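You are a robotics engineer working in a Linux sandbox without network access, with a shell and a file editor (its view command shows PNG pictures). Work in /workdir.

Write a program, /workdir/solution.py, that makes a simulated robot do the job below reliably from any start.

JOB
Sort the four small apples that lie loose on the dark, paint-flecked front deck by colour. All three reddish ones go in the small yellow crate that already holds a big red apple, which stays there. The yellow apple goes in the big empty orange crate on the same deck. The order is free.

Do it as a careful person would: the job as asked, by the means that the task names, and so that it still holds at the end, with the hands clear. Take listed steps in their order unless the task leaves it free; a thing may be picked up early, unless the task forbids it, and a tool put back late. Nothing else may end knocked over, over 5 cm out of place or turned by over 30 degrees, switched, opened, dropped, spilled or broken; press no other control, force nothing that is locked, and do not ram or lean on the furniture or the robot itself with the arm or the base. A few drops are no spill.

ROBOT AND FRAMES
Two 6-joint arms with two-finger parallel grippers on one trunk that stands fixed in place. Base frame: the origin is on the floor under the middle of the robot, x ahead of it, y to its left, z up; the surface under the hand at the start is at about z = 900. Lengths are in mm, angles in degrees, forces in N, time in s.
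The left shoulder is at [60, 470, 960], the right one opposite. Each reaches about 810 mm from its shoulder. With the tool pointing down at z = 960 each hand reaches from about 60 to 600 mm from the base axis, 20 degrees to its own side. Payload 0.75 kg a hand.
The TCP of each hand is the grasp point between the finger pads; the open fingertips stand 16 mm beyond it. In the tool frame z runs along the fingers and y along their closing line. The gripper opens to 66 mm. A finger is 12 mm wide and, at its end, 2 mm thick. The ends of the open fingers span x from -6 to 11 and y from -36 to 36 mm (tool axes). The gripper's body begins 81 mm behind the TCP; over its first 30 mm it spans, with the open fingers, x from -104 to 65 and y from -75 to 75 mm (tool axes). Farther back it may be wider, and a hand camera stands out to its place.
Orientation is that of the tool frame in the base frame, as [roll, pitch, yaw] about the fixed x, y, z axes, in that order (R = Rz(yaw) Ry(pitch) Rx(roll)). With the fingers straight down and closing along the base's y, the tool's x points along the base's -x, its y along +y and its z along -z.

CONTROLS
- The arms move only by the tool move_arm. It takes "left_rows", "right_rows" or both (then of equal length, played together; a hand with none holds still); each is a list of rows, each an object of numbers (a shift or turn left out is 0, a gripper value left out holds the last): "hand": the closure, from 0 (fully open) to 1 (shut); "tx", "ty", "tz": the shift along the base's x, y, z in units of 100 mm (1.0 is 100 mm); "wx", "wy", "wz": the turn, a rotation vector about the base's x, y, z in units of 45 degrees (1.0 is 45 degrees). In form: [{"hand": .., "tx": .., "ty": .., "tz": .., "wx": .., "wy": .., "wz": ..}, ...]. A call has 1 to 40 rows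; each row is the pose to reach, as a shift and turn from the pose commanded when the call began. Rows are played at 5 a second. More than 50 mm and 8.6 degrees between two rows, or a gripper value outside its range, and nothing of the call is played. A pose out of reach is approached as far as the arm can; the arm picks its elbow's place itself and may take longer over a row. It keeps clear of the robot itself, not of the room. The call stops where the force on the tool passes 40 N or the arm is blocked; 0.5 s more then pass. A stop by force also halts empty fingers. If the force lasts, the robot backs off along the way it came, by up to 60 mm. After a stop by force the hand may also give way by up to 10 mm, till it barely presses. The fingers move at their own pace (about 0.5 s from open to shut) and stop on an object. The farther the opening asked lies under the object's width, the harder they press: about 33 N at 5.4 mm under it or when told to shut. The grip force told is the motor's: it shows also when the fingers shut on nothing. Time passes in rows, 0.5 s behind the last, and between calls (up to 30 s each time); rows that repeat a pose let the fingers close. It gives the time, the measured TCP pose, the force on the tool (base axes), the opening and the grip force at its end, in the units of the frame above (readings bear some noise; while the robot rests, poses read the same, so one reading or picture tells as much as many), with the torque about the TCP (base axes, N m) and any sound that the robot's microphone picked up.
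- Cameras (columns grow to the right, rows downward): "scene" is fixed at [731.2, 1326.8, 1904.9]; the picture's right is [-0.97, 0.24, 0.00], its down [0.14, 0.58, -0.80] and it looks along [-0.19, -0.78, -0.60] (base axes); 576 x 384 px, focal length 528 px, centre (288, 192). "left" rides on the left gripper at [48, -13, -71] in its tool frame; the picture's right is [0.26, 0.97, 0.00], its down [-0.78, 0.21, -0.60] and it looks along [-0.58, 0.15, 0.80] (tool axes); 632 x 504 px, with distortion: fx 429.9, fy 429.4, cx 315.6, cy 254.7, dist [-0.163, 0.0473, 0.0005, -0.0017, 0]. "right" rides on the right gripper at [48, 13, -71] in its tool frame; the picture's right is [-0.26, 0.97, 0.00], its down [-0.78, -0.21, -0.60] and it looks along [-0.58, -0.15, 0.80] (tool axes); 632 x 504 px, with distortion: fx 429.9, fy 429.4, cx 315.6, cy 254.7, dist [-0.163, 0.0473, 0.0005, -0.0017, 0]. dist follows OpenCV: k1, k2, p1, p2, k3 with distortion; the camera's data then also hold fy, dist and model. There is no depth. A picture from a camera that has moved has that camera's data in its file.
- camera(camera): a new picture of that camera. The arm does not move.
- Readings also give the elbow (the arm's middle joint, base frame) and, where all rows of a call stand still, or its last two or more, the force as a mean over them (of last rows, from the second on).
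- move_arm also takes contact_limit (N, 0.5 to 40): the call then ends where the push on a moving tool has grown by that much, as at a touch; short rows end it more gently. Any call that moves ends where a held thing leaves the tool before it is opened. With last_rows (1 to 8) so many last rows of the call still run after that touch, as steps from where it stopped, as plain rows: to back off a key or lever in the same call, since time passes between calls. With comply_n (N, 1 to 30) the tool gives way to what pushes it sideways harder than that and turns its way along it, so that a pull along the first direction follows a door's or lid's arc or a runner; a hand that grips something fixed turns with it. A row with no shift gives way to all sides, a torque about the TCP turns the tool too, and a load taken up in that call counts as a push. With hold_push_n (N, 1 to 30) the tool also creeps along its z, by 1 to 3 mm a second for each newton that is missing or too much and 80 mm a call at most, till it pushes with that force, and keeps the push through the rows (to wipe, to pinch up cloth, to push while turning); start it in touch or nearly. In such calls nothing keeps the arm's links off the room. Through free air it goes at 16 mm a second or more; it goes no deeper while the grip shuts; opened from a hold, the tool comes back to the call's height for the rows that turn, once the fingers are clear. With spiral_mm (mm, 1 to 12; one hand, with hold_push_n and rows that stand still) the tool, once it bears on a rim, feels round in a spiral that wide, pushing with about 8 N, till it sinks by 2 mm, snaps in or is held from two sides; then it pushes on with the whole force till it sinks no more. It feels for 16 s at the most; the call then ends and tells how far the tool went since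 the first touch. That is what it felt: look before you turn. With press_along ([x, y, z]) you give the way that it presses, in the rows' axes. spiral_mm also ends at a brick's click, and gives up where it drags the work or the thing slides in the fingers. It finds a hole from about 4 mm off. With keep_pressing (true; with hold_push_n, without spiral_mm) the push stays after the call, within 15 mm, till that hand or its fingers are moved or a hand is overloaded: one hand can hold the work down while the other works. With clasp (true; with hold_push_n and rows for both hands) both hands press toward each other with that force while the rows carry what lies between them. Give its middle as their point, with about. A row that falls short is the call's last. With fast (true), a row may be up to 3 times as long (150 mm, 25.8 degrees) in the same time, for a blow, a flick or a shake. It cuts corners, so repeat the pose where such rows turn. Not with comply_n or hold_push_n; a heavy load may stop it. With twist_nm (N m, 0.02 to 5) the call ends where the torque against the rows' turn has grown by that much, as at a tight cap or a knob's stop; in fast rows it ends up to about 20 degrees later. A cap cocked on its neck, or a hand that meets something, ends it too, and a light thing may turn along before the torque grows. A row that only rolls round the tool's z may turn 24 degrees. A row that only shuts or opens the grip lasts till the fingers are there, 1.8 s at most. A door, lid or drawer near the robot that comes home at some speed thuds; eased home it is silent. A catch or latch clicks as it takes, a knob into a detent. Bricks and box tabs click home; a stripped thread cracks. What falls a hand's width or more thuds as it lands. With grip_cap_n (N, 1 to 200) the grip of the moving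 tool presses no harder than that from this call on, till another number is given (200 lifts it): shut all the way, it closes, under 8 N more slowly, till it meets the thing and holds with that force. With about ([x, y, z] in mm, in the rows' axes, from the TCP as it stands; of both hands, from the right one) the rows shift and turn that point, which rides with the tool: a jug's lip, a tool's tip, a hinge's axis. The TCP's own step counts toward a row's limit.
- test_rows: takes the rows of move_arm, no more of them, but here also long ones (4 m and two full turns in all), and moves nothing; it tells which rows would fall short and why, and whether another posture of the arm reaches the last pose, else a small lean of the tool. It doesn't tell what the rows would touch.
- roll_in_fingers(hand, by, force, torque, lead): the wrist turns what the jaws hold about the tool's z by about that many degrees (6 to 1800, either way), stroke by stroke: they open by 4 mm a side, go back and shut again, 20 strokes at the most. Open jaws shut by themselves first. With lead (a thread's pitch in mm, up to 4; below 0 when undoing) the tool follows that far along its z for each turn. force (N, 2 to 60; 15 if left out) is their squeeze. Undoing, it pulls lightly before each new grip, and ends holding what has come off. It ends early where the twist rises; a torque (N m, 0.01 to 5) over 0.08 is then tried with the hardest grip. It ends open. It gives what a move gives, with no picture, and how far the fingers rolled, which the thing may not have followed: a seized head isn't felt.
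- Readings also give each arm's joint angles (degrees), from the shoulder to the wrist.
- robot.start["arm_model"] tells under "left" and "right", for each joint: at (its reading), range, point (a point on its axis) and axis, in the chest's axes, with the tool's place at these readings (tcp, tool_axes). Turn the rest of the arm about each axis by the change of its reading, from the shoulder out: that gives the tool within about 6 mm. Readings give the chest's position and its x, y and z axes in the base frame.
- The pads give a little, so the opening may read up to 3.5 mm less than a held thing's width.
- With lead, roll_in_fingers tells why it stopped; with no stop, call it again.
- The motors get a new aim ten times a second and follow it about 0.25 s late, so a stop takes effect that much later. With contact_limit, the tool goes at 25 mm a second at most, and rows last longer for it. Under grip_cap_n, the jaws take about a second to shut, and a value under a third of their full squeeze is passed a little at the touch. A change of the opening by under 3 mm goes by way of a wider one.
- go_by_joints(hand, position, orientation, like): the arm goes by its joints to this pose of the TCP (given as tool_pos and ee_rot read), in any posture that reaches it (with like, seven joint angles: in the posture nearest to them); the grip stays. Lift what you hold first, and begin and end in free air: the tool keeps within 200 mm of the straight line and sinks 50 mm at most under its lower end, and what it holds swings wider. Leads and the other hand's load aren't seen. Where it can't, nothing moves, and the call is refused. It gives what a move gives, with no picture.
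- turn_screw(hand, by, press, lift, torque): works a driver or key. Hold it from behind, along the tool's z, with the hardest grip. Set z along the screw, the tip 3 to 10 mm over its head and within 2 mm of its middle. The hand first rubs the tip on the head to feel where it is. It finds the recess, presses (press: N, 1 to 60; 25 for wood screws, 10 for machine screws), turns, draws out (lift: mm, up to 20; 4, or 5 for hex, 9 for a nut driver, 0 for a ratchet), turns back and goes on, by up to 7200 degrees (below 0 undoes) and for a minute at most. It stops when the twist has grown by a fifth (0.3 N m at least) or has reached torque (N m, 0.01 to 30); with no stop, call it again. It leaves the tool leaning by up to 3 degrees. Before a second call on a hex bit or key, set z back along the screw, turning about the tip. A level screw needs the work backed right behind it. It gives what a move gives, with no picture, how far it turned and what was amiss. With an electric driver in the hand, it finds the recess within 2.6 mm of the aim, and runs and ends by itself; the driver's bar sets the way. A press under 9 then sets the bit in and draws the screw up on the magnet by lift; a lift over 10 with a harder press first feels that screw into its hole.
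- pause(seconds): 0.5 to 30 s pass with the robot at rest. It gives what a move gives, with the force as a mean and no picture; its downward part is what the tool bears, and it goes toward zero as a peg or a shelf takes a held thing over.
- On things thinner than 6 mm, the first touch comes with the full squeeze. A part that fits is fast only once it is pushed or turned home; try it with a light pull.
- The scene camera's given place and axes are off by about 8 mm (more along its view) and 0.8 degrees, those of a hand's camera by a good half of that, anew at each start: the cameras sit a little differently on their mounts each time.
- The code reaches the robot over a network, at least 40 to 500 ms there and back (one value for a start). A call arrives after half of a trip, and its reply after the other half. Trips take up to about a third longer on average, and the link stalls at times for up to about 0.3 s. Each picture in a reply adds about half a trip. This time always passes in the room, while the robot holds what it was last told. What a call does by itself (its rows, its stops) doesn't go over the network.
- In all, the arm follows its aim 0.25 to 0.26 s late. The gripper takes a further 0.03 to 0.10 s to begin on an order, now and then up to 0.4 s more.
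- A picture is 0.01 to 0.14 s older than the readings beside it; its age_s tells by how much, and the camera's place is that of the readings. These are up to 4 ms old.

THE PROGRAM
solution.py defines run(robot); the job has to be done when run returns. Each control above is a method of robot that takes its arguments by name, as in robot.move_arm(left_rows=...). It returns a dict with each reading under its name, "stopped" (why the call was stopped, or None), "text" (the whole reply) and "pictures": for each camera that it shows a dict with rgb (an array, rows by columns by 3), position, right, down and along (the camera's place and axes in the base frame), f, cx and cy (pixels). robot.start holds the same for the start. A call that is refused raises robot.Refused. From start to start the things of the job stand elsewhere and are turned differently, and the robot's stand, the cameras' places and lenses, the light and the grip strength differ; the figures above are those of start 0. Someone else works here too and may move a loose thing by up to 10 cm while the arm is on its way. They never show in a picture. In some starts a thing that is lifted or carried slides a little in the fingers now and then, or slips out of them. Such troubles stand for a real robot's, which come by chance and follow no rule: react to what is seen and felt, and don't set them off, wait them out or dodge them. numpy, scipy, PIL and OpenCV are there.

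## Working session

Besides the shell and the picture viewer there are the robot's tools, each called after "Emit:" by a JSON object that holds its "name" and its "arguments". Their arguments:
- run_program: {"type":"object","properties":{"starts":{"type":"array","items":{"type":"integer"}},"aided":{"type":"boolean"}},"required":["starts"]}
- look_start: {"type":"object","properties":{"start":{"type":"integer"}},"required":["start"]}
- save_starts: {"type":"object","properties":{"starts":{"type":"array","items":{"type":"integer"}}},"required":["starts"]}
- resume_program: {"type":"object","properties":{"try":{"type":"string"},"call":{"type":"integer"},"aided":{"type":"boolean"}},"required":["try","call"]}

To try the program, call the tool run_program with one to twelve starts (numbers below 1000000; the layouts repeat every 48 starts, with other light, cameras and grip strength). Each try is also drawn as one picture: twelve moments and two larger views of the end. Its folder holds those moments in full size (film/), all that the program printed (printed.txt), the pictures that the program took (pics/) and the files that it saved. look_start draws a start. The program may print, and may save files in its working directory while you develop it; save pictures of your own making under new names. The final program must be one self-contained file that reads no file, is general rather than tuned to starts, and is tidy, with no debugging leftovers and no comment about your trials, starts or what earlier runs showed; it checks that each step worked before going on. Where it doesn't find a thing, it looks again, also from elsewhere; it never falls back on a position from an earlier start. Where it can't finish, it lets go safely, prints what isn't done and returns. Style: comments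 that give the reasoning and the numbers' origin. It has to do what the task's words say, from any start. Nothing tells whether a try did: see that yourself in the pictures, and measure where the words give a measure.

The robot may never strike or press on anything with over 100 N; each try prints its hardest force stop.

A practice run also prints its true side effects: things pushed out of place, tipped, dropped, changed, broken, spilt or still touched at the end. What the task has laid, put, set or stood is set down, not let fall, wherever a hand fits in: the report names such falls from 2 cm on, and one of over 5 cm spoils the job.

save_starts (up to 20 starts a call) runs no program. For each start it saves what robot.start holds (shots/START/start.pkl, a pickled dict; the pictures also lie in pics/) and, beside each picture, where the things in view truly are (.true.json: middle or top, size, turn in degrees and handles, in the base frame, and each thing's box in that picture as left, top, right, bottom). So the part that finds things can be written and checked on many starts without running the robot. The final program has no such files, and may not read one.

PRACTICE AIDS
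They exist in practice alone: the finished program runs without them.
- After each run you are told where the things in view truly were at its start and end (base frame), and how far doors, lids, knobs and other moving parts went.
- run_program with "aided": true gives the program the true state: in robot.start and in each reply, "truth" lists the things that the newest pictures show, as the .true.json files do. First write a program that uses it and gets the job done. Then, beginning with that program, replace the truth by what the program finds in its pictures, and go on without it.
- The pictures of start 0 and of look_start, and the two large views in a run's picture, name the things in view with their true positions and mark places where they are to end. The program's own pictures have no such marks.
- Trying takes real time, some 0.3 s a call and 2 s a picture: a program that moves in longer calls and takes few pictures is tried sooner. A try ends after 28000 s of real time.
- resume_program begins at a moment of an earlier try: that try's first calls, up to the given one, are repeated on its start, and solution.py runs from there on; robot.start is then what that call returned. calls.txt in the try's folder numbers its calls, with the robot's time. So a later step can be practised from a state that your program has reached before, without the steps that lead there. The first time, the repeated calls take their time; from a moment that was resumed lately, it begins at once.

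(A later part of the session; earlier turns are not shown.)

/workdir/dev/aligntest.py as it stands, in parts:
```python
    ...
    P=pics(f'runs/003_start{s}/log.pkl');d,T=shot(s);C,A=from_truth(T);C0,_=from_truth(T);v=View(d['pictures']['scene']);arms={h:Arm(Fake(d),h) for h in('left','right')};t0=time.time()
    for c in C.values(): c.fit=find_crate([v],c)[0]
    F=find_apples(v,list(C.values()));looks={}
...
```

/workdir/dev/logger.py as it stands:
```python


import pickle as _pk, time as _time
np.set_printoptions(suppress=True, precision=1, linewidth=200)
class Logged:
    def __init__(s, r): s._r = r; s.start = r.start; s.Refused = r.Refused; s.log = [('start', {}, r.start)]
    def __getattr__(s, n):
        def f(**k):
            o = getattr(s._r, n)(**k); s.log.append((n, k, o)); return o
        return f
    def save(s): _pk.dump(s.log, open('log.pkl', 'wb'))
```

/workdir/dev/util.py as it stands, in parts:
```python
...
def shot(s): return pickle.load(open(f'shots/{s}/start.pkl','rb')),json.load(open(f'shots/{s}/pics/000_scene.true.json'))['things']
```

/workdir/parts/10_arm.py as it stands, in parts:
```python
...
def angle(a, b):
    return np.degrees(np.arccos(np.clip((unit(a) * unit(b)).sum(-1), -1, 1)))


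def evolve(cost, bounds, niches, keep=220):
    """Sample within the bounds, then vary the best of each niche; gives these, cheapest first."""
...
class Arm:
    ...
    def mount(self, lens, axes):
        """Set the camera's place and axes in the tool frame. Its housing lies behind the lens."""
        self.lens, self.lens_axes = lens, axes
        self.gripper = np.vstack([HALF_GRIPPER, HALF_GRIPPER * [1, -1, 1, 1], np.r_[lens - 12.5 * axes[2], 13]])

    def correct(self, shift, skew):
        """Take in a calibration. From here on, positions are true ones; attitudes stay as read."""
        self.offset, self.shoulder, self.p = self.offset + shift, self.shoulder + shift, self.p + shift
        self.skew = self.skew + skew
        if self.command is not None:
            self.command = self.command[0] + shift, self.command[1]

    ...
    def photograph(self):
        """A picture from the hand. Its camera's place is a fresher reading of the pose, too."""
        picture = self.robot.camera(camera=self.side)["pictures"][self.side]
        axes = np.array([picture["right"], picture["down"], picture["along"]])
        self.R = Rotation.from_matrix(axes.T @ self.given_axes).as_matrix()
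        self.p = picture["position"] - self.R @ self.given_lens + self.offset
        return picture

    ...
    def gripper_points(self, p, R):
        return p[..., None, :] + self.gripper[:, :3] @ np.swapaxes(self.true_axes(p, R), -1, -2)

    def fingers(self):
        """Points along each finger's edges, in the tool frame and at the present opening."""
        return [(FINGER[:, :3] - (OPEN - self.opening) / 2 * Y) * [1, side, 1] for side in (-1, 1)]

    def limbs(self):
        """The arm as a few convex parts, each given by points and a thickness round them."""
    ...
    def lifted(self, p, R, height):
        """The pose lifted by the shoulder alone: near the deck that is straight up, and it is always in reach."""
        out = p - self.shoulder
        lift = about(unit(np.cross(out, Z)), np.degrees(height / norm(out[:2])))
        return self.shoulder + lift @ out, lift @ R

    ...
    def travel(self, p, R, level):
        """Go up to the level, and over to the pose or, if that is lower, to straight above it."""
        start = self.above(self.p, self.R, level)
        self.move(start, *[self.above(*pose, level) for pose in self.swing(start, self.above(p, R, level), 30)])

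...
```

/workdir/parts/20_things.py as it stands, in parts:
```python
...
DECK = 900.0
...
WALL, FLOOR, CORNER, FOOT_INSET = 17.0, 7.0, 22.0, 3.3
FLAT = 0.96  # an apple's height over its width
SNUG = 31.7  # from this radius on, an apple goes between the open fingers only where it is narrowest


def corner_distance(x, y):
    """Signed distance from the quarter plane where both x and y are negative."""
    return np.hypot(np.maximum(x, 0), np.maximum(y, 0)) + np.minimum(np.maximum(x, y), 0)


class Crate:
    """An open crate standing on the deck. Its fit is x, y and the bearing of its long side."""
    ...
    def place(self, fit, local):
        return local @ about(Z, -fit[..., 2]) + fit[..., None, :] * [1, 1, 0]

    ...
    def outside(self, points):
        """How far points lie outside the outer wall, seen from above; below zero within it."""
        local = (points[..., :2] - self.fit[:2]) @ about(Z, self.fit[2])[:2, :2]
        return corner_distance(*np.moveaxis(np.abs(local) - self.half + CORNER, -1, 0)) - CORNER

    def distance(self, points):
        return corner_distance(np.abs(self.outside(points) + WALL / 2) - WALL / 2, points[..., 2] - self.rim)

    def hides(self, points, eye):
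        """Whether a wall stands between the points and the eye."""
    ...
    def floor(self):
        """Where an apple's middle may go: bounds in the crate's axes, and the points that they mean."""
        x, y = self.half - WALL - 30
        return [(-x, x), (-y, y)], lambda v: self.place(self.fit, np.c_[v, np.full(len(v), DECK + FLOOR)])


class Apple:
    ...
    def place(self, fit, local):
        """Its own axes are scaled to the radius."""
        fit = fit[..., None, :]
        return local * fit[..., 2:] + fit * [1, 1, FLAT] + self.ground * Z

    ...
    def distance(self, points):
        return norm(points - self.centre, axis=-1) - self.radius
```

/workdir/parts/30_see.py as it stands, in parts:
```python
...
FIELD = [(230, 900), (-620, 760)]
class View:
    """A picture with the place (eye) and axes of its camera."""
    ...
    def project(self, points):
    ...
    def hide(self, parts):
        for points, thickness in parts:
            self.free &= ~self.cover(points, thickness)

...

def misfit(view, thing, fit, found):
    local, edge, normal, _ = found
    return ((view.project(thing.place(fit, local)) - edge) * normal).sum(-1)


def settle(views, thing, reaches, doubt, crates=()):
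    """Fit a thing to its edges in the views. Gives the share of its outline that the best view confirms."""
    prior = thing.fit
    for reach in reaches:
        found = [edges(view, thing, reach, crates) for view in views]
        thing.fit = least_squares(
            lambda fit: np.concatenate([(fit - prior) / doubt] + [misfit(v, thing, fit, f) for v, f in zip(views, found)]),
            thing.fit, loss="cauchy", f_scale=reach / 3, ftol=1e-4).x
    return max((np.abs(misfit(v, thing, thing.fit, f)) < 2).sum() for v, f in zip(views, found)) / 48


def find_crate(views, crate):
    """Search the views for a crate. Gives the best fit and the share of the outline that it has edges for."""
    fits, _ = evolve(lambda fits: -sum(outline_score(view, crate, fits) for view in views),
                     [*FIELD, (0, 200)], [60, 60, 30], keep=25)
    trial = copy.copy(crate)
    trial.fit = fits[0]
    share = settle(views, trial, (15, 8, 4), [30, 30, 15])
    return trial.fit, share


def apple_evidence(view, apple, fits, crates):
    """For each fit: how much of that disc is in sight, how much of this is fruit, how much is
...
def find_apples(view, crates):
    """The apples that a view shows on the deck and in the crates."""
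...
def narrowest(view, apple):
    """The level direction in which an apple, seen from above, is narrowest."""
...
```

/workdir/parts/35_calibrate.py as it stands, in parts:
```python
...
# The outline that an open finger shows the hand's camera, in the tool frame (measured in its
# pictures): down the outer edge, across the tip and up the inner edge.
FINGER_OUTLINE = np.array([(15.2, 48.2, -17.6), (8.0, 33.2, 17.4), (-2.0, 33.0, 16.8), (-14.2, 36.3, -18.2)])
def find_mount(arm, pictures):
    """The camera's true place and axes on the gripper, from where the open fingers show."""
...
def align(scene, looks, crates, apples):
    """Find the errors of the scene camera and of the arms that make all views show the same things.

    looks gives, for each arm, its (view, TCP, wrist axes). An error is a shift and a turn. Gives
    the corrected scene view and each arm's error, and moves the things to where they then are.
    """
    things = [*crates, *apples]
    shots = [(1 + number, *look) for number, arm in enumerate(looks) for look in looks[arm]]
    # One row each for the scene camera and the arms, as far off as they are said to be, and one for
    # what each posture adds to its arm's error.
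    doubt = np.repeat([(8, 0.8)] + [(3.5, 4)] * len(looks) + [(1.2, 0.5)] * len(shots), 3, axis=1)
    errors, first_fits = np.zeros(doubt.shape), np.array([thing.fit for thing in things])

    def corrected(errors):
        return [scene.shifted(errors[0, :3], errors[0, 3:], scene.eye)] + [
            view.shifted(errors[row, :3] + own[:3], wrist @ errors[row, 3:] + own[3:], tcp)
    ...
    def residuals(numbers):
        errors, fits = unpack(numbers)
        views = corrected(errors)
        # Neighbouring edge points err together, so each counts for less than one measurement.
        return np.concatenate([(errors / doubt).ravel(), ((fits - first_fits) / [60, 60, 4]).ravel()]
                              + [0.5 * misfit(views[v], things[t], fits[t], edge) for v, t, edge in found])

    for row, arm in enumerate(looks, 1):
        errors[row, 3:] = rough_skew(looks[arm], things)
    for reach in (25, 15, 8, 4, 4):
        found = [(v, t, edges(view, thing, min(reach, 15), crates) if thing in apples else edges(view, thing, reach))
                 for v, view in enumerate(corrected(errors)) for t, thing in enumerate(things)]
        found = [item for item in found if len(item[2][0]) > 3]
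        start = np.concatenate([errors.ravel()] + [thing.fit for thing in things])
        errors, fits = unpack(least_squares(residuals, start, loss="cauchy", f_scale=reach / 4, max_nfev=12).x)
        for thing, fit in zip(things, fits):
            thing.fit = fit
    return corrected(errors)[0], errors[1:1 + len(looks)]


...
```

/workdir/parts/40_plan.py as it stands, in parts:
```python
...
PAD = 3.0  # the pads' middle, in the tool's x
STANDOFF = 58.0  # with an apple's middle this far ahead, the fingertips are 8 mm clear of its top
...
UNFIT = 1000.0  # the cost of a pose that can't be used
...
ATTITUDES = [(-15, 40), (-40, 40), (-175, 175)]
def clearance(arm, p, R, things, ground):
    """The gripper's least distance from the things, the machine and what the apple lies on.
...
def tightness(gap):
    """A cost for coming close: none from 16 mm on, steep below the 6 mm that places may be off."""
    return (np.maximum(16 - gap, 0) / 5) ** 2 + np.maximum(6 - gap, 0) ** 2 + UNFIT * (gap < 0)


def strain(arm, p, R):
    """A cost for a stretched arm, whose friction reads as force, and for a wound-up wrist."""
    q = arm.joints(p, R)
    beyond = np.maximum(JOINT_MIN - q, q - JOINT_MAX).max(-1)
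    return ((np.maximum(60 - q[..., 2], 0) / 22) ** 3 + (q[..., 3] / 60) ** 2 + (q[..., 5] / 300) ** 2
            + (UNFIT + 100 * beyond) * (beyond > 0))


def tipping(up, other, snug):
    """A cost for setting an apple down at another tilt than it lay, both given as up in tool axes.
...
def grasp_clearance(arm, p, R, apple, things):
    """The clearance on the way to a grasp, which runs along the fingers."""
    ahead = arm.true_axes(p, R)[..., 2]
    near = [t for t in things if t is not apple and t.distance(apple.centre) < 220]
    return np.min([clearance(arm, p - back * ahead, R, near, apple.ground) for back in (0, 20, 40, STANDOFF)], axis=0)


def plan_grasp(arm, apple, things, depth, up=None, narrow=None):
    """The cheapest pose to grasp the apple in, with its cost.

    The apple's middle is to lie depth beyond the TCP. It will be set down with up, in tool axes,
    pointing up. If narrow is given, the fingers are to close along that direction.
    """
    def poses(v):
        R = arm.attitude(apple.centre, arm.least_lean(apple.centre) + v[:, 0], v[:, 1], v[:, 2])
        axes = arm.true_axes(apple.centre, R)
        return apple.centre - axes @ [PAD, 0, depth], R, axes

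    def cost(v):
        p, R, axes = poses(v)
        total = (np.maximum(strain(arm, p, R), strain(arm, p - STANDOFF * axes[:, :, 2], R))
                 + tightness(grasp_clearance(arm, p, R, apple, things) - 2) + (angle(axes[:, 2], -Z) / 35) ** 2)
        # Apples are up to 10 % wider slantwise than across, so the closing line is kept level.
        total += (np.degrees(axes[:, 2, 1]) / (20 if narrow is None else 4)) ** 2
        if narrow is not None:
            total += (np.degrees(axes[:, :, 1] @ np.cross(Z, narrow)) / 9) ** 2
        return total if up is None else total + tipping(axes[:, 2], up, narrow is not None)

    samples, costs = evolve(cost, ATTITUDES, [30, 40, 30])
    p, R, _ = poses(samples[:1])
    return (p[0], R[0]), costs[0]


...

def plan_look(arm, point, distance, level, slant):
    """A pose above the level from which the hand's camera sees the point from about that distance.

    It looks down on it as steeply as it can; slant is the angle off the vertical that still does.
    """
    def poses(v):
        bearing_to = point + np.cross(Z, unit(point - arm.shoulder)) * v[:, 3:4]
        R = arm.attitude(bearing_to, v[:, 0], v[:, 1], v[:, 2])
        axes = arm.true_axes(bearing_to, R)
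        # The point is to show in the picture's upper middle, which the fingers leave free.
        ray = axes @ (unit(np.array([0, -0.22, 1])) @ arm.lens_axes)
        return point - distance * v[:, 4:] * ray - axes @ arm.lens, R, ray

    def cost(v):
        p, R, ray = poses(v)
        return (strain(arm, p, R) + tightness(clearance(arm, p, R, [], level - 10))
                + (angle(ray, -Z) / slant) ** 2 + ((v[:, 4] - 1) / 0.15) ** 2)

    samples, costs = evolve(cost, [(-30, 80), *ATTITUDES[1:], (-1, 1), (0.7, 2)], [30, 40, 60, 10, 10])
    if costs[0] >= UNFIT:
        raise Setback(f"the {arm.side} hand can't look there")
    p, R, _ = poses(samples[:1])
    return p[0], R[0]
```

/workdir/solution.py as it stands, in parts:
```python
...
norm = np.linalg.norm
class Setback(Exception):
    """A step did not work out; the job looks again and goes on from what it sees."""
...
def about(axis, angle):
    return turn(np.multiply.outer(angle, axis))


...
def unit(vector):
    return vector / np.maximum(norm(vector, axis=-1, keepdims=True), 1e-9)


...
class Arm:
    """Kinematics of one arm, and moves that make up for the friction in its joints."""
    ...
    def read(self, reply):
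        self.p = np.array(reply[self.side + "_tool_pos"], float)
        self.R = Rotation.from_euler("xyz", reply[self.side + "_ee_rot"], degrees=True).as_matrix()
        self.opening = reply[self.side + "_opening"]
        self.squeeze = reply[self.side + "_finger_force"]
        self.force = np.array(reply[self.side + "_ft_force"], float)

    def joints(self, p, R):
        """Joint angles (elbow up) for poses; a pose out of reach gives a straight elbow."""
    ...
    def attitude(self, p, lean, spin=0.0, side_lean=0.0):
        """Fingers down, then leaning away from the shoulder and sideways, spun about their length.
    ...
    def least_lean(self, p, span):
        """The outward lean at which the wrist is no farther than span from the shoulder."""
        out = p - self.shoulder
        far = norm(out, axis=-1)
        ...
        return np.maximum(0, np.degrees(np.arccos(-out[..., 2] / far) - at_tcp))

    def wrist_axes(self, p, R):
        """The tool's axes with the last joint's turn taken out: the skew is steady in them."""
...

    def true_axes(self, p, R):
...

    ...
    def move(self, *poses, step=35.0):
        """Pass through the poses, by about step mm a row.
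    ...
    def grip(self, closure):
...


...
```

```bash
cd /workdir && python - <<'E'
s=open('/workdir/parts/30_see.py').read()
s=s.replace('''def misfit(view, thing, fit, found):
    local, edge, normal, _ = found
    return ((view.project(thing.place(fit, local)) - edge) * normal).sum(-1)
''','''def misfit(view, thing, fit, found, usual):
    """How far the edges lie off the outline; far beyond the usual, they count less and less."""
    local, edge, normal, _ = found
    off = ((view.project(thing.place(fit, local)) - edge) * normal).sum(-1)
    return np.sign(off) * usual * np.sqrt(np.log1p((off / usual) ** 2))
''')
a=s.index('        thing.fit = least_squares(');b=s.index('def find_crate')
s=s[:a]+'''        thing.fit = least_squares(
            lambda fit: np.concatenate([(fit - prior) / doubt]
                                       + [misfit(v, thing, fit, f, reach / 3) for v, f in zip(views, found)]),
            thing.fit, ftol=1e-4).x
    return max((np.abs(misfit(v, thing, thing.fit, f, 10)) < 2).sum() for v, f in zip(views, found)) / 48


'''+s[b:]
s=s.replace('''def find_crate(views, crate):''','''def find_crate(views, crate, bounds):''').replace('[*FIELD, (0, 200)], [60, 60, 30]','bounds, [60, 60, 30]')
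open('/workdir/parts/30_see.py','w').write(s)
s=open('/workdir/parts/35_calibrate.py').read()
s=s.replace('''        # Neighbouring edge points err together, so each counts for less than one measurement.
''','').replace('[0.5 * misfit(views[v], things[t], fits[t], edge) for v, t, edge in found]','[weights[t] * misfit(views[v], things[t], fits[t], edge, reach / 3) for v, t, edge in found]').replace(', loss="cauchy", f_scale=reach / 4, max_nfev=12',', max_nfev=10')
s=s.replace('''    shots = [''','''    # Neighbouring edge points err together, the more so on apples, which aren't quite balls.
    weights = [0.5] * len(crates) + [0.15] * len(apples)
    shots = [''')
open('/workdir/parts/35_calibrate.py','w').write(s)
s=open('/workdir/parts/20_things.py').read()
s=s.replace("FLAT = 0.96  # an apple's height over its width","FLAT = 0.9  # the height of an apple's middle over the radius of its outline")
s=s.replace("SNUG = 31.7  # from this radius on, an apple goes between the open fingers only where it is narrowest\n","")
s=s.replace('''    def distance(self, points):
        return norm(points - self.centre, axis=-1) - self.radius''','''    def distance(self, points):
        """The big apple gets a wider berth; a touch does no harm to a small one that is in its crate."""
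        berth = 2 if self.colour == "big" else -LEEWAY if self.crate else 0
        return norm(points - self.centre, axis=-1) - self.radius - berth''')
s=s.replace('''

def corner_distance''','''LEEWAY = 4.0  # how much nearer than to other things the hand may come to a small apple in a crate


def corner_distance''',1)
open('/workdir/parts/20_things.py','w').write(s)

p=open('/workdir/parts/40_plan.py').read()
a=p.index('def plan_grasp');b=p.index('def plan_look')
p=p[:a]+'''def way_out(axes):
    """The steepest direction in which the open fingers slide off an apple without pushing it."""
    closing = axes[..., 1]
    return unit(Z - closing * closing[..., 2:])


def plan_grasps(arm, apple, things, narrow, depth=3.0, up=None):
    """Poses to grasp the apple in, cheapest first: TCPs, attitudes, up in tool axes, and costs.

    The apple's middle is to lie depth beyond the TCP. If narrow is given, the fingers are to close
    along that direction; if up is, the apple will be set down with that tool direction upward.
    """
    def poses(v):
        R = arm.attitude(apple.centre, arm.least_lean(apple.centre) + v[:, 0], v[:, 1], v[:, 2])
        axes = arm.true_axes(apple.centre, R)
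        return apple.centre - axes @ [PAD, 0, depth], R, axes

    def cost(v):
        p, R, axes = poses(v)
        total = (np.maximum(strain(arm, p, R), strain(arm, p - STANDOFF * axes[:, :, 2], R))
                 + tightness(grasp_clearance(arm, p, R, apple, things) - 2) + (angle(axes[:, 2], -Z) / 40) ** 2)
        # Apples are up to 10 % wider slantwise than across, so the closing line is kept level.
        total += (np.degrees(axes[:, 2, 1]) / (15 if narrow is None else 3)) ** 2
        if narrow is not None:
            total += (np.degrees(axes[:, :, 1] @ np.cross(Z, narrow)) / 8) ** 2
        return total if up is None else total + tipping(axes[:, 2], up, narrow is not None)

    samples, costs = evolve(cost, ATTITUDES, [15, 20, 20])
    p, R, axes = poses(samples)
    return p, R, axes[:, 2], costs


def plan_release(arm, area, things, radius, snug, more, ups, up_costs, in_hand=None):
    """The cheapest pose to let an apple go in, such that so many more can follow it.

    The area gives bounds for two numbers and a function that makes ground points of them. The
    apple is upright when one of the tool directions ups is, each at its cost. Before the grasp,
    its place in the hand is still to be chosen. Gives the pose, that place and the cost.
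    """
    bounds, ground_points = area
    middle = ground_points(np.mean(bounds, axis=1)[None])[0]
    things = [t for t in things if t.distance(middle) < 300]

    def poses(v):
        spot = ground_points(v[:, :2]) + FLAT * radius * Z
        R = arm.attitude(spot, arm.least_lean(spot) + v[:, 2], v[:, 3], v[:, 4])
        axes = arm.true_axes(spot, R)
        held = PAD * X + v[:, 5:6] * Z if in_hand is None else np.broadcast_to(in_hand, spot.shape)
        return spot + np.maximum(v[:, 6:], 0) * Z - np.einsum("nij,nj->ni", axes, held), R, axes, spot, held

    def room_cost(v):
        p, R, _, _, held = poses(v)
        # Where the hand doesn't fit in all the way, it may stop a little short of the ground.
        short = np.maximum(v[:, 6], 0)
        return (strain(arm, p, R) + tightness(release_clearance(arm, p, R, held, radius, things, middle[2]))
                + (held[:, 2] / 7) ** 2 + short / 2 + (np.maximum(short - 8, 0) / 2) ** 2)

    def cost(v):
        return room_cost(v) + (tipping(poses(v)[2][:, None, 2], ups, snug) + up_costs).min(1)

    samples, own = evolve(cost, [*bounds, *ATTITUDES, (-1, 4 if snug else 7), (-30, 30)],
                          [15, 15, 1000, 1000, 120, 1000, 1000])
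    p, R, _, spot, held = poses(samples)
    total = own
    if more:
        # after[i, j]: what release j costs on top once an apple lies at spot i.
        to_hand = (norm(arm.gripper_points(p, R) - spot[:, None, None], axis=-1) - arm.gripper[:, 3]).min(-1)
        gap = np.minimum(to_hand, norm(spot - spot[:, None], axis=-1) - radius) - radius + LEEWAY
        after = np.minimum(tightness(gap), 200)
        second = room_cost(samples) + after
        total = own + (second if more == 1 else second + (second[:, None] + after).min(-1)).min(-1)
    best = total.argmin()
    return (p[best], R[best]), held[best], own[best]


def release_clearance(arm, p, R, in_hand, radius, things, ground):
    """The clearance of the hand and the apple in it at a release, and of the hand on its way out."""
    axes = arm.true_axes(p, R)
    centre = p + np.einsum("...ij,...j->...i", axes, in_hand)
    return np.min([clearance(arm, p + out * way_out(axes), R, things, ground) for out in (0, 25)]
                  + [t.distance(centre) - radius + 2 for t in things], axis=0)


'''+p[b:]
open('/workdir/parts/40_plan.py','w').write(p)
E
cat > parts/50_job.py <<'E'


# ---------------------------------------------------------------------------------------------
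# The job
# ---------------------------------------------------------------------------------------------

COUNTS = {"red": 3, "yellow": 1, "big": 1}
SNUG = 32.2  # from this radius on, an apple goes between the open fingers only where it is narrowest


class Job:
    def __init__(self, robot):
        self.robot = robot
        self.arms = [Arm(robot, "left"), Arm(robot, "right")]
        small, big = Crate("yellow", 0.48, 345, 245, 85.7), Crate("orange", 0.275, 490, 345, 101.5)
        self.crates = [small, big]
        self.home = {"red": small, "big": small, "yellow": big}
        self.apples = []
        self.scene = View(robot.start["pictures"]["scene"])

    # Looking

    def scene_view(self):
        view = View(self.robot.camera(camera="scene")["pictures"]["scene"], self.scene.eye, self.scene.axes)
        for arm in self.arms:
            view.hide(arm.limbs() + [(arm.p[None], 48)] * arm.loaded)
        return view

    def hand_view(self, arm, picture=None, pose=None):
        picture = picture or arm.photograph()
        p, R = pose or (arm.p, arm.R)
        axes = arm.true_axes(p, R)
        view = View(picture, p + axes @ arm.lens, arm.lens_axes @ axes.T)
        view.hide([(p + finger @ axes.T, 3) for finger in arm.fingers()] + [(p[None], 42)] * arm.loaded)
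        return view

    def nearest_arm(self, point):
        return min(self.arms, key=lambda arm: norm(arm.shoulder[:2] - point[:2]))

    def level(self, *points):
        """The height that clears all that a hand passes over between the points."""
        way = np.linspace(points[0], points[-1], 12)
        return max([DECK + 70] + [crate.rim for crate in self.crates if crate.outside(way).min() < 170]) + 20

    def go(self, arm, p, R):
        for other in self.arms:
            if other is not arm:
                self.park(other)
        arm.travel(p, R, self.level(arm.p, p))

    def park(self, arm):
        """In front of its own shoulder and high up, a hand is clear of the other arm and of the deck."""
        p = arm.shoulder + [230, 0, 220]
        if norm(arm.p - p) > 40:
            arm.travel(p, arm.attitude(p, 0.0, 0.0, arm.joints(arm.p, arm.R)[5]), self.level(arm.p, p))

    def look_at(self, arm, point, distance=260, slant=20):
        self.go(arm, *plan_look(arm, point, distance, self.level(point), slant))
        view = self.hand_view(arm)
        self.observe(view)
        return view

    def calibrate(self):
        for arm in self.arms:
            self.scene.hide(arm.limbs())
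        for crate in self.crates:
            crate.fit, _ = find_crate([self.scene], crate, [*FIELD, (0, 200)])
        self.note_apples(self.scene)
        looks = {}
        for colour in ("red", "yellow"):
            crate = np.r_[self.home[colour].fit[:2], DECK + 50]
            arm = self.arms[colour == "red"]
            loose = np.mean([a.centre for a in self.apples if a.colour == colour] or [crate - 150 * X], axis=0)
            shots = []
            for point, slant in ((loose, 60), (crate, 60), (0.7 * crate + 0.3 * loose, 15)):
                self.go(arm, *plan_look(arm, point, 300, self.level(point), slant))
                shots.append((arm.photograph(), (arm.p, arm.R)))
            arm.mount(*find_mount(arm, [self.robot.start["pictures"][arm.side]] + [shot[0] for shot in shots]))
            looks[arm] = [(self.hand_view(arm, picture, pose), pose[0], arm.wrist_axes(*pose)) for picture, pose in shots]
        self.scene, errors = align(self.scene, looks, self.crates, self.apples)
        for arm, error in zip(looks, errors):
            arm.correct(error[:3], error[3:])
        DBG('calib', errors.ravel(), [c.fit for c in self.crates])

    def observe(self, *views):
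        for crate in self.crates:
            share = settle(views, crate, (6, 3), [1, 1, 0.3])
            fit, other_share = find_crate(views, crate, crate.fit[:, None] + np.outer([130, 130, 45], [-1, 1]))
            if other_share > max(share + 0.12, 0.3):
                DBG('crate moved', crate.colour, fit - crate.fit, share, other_share)
                crate.fit = fit
        for view in views:
            self.note_apples(view)

    def note_apples(self, view):
        """Take in the apples that a view shows, and forget those whose place it shows to be empty."""
        found = find_apples(view, self.crates)
        for apple in found:
            apple.view = view
            apple.sureness += 100 / norm(apple.centre - view.eye)
        for apple in self.apples:
            in_sight, fruit, _, _ = np.ravel(apple_evidence(view, apple, apple.fit[None], self.crates))
            if not any(new.view is view and norm(new.centre - apple.centre) < 45 for new in found) and (
                    in_sight < 0.6 or fruit > 0.15):
                apple.sureness *= 0.8
                found.append(apple)
        found.sort(key=lambda apple: -apple.sureness)
        self.apples = [a for colour, count in COUNTS.items() for a in [a for a in found if a.colour == colour][:count]]

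    def again(self, apple, view, within):
        """The apple as the newest view has it."""
        for other in self.apples:
            if other.view is view and other.colour == apple.colour and norm(other.centre - apple.centre) < within:
                return other
        raise Setback(f"the {apple.colour} apple isn't where it was")

    def things(self, but=None):
        return self.crates + [apple for apple in self.apples if apple is not but]

    def astray(self):
        return [a for a in self.apples if a.colour != "big" and a.crate is not self.home[a.colour]]

    # Handling

    def transfer(self, apple):
        crate = self.home[apple.colour]
        arm = self.nearest_arm(crate.fit)
        first = apple.radius
        view = self.look_at(arm, apple.centre, 190, 4)
        apple = self.again(apple, view, 30)
        snug = (first + apple.radius) / 2 > SNUG
        narrow = narrowest(view, apple) if snug else None
        more = sum(a.colour == apple.colour for a in self.astray()) - 1
        things = self.things(but=apple)
        _, _, ups, costs = plan_grasps(arm, apple, things, narrow)
        release, in_hand, cost = plan_release(arm, crate.floor(), things, apple.radius, snug, more, ups, costs)
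        if cost >= UNFIT:
            raise Setback("no way")
        p, R, _, costs = plan_grasps(arm, apple, things, narrow, in_hand[2], arm.true_axes(*release)[2])
        DBG('plan', apple.colour, apple.fit, first, 'snug', snug, narrowest(view, apple), 'slant', angle(view.eye - apple.centre, Z), 'cost', cost, costs[0], 'q', arm.joints(p[0], R[0]), apple=apple, narrow=narrowest(view, apple))
        apple = self.pick(arm, apple, R[0], in_hand)
        axes = arm.true_axes(arm.p, arm.R)
        in_hand = (apple.centre - arm.p) @ axes * [1, 0, 1]
        self.put(arm, apple, crate.floor, snug, more, axes[2], in_hand)

    def pick(self, arm, apple, R, in_hand):
        axes = arm.true_axes(apple.centre, R)

        def tcp(ahead):
            return apple.centre - axes @ [PAD, 0, ahead]

        def check(*views):
            self.observe(*views)
            seen = self.again(apple, views[-1], 15)
            DBG('  seen', (seen.centre - arm.p) @ arm.true_axes(arm.p, arm.R), seen.radius, seen.ev)
            if grasp_clearance(arm, seen.centre - axes @ in_hand, R, seen, self.things()) < 0:
                raise Setback("something is in the way of the grasp")
            return seen

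        self.go(arm, tcp(STANDOFF + 25), R)
        self.observe(self.scene_view(), self.hand_view(arm))
        if grasp_clearance(arm, tcp(STANDOFF), R, apple, self.crates) < 0:
            raise Setback("something is in the way of the grasp")
        for ahead in (STANDOFF, 36):
            arm.move((tcp(ahead), R), step=12)
            apple = check(self.hand_view(arm))
        arm.move((tcp(28), R), (tcp(in_hand[2]), R), step=7)
        arm.grip(1)
        DBG('  grip', arm.opening, arm.squeeze, (apple.centre - arm.p) @ axes)
        if arm.opening < 45:
            raise Setback("the fingers closed on nothing")
        arm.loaded = True
        self.apples.remove(apple)
        arm.photograph()
        return apple

    def put(self, arm, apple, area, snug, more, up, in_hand):
        pose, _, cost = plan_release(arm, area(), self.things(), apple.radius, snug, more, up[None], 0, in_hand)
        arm.move(arm.lifted(arm.p, arm.R, 30), step=10)
        self.go(arm, *pose)
        self.observe(self.scene_view(), self.hand_view(arm))
        axes = arm.true_axes(*pose)
        DBG('  put', cost, 'gap', release_clearance(arm, *pose, in_hand, apple.radius, self.things(), DECK + FLOOR), 'spot', pose[0] + axes @ in_hand, 'tip', angle(axes[2], up), 'lean', angle(axes[2], -Z), 'q', arm.joints(*pose), arm.opening)
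        arm.move(arm.lifted(*pose, 20), step=15)
        arm.move(arm.lifted(*pose, -1), step=5)
        arm.photograph()
        DBG('  down', arm.p - pose[0], arm.force, arm.opening, held=arm.p + arm.true_axes(arm.p, arm.R) @ in_hand, crate=self.home[apple.colour])
        arm.grip(0)
        arm.loaded = False
        out = 40 * way_out(axes)
        p, R = arm.lifted(arm.p, arm.R, out[2])
        arm.move((p + out * [1, 1, 0], R), step=8)
        self.look_at(arm, pose[0], 200)

    def run(self):
        self.calibrate()
        for _ in range(8):
            try:
                self.observe(self.scene_view())
                DBG('map', *[f"{a.colour[0]}{'' if a.crate is None else '@' + a.crate.colour[0]}{a.fit.round()}" for a in self.apples])
                todo = sorted(self.astray(), key=lambda a: (a.colour != "yellow", a.radius))
                if not todo:
                    break
                self.transfer(todo[0])
            except Setback as setback:
                print(setback)
                for arm in self.arms:
                    arm.loaded = arm.loaded and arm.opening > 40
                    arm.photograph()
                    if arm.loaded:
                        return
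                    arm.grip(0)
        for arm in self.arms:
            self.park(arm)


def run(robot):
    Job(robot).run()
E
cat > dev/debug.py <<'E'


_run = run
_state = {}
def _truth():
    T = {}
    for n, k, o in _state['r'].log:
        for t in o.get('truth') or []: T[t['size'][0]] = t
    return T
def DBG(*a, apple=None, narrow=None, held=None, crate=None):
    a = list(a); T = _truth()
    if T and apple is not None:
        t = min(T.values(), key=lambda t: norm(t['centre'] - apple.centre)); a += ['TRUE', t['size'][0], t['centre'] - apple.centre, 'narrow@%.0f' % ((np.degrees(np.arctan2(narrow[1], narrow[0])) - t['yaw']) % 180)]
    if T and held is not None:
        t = min([t for t in T.values() if t['size'][0] < 70], key=lambda t: norm(t['centre'] - held)); c = T[crate.half[0] * 2]
        yaw = crate.fit[2] + (c['yaw'] - crate.fit[2] + 90) % 180 - 90
        a += ['RELERR', about(Z, crate.fit[2] - yaw) @ (t['centre'] - np.r_[c['centre'][:2], 0]) + np.r_[crate.fit[:2], 0] - held, 'tilt', t['tilt']]
    print('#%d' % (len(_state['r'].log) - 1), *['%.1f' % x if isinstance(x, float) else x for x in a], file=_state['f'], flush=True)
def run(robot):
    r = _state['r'] = Logged(robot); _state['f'] = open('dbg.txt', 'w'); views = []; na = Job.note_apples
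    def note(s, v, *a, **k):
        views.append((v.picture, v.eye, v.axes, np.packbits(v.free), [c.fit for c in s.crates], list(_truth().values()), len(r.log) - 1)); return na(s, v, *a, **k)
    Job.note_apples = note; vi = View.__init__
    def init(s, p, *a): vi(s, p, *a); s.picture = p
    View.__init__ = init; t0 = _time.time()
    try: _run(r)
    finally:
        _pk.dump((r.log, views), open('log.pkl', 'wb')); Job.note_apples = na; View.__init__ = vi; DBG('real time', _time.time() - t0)
E
cat > build.sh <<'E'
#!/bin/bash
cd /workdir
if [ "$1" = final ]; then cat parts/*.py | grep -v '^ *DBG(' > solution.py; else cat parts/*.py dev/logger.py dev/debug.py $1 > solution.py; fi
python -m py_compile solution.py
E
chmod +x build.sh; ./build.sh; sed -i 's/find_crate(\[v\],c)/find_crate([v],c,[*FIELD,(0,200)])/' dev/*.py
```

```text
(no output)
```

Emit:
{"name": "run_program", "arguments": {"starts": [2], "aided": true}}

```text
start 2: the program ran to its end; ended at 380 s after 134 calls; force stops 0; side effects: none; picture: runs/008_start2/film.png
truly, at the start (base frame, mm): undersized apple middle [412.0, -70.0, 929.0], turned 116.0 degrees; yellow picking crate middle [610.0, -170.0, 942.0], turned 90.0 degrees; undersized apple middle [394.0, -277.0, 929.0], turned -156.0 degrees; undersized apple middle [417.0, -163.0, 931.0], turned 174.0 degrees; undersized apple middle [408.0, 43.0, 927.0], turned 99.0 degrees; crate middle [635.0, 339.0, 950.0], turned 173.0 degrees; apple middle [660.0, -271.0, 945.0], turned 90.0 degrees
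truly, at the end (base frame, mm): undersized apple middle [569.0, -235.0, 936.0], turned 160.0 degrees; yellow picking crate middle [610.0, -170.0, 942.0], turned 90.0 degrees; undersized apple middle [600.0, -179.0, 936.0], turned -108.0 degrees; undersized apple middle [580.0, -94.0, 938.0], turned -142.0 degrees; undersized apple middle [530.0, 315.0, 934.0], turned 140.0 degrees; crate middle [635.0, 339.0, 950.0], turned 173.0 degrees; apple middle [660.0, -271.0, 945.0], turned 90.0 degrees
```

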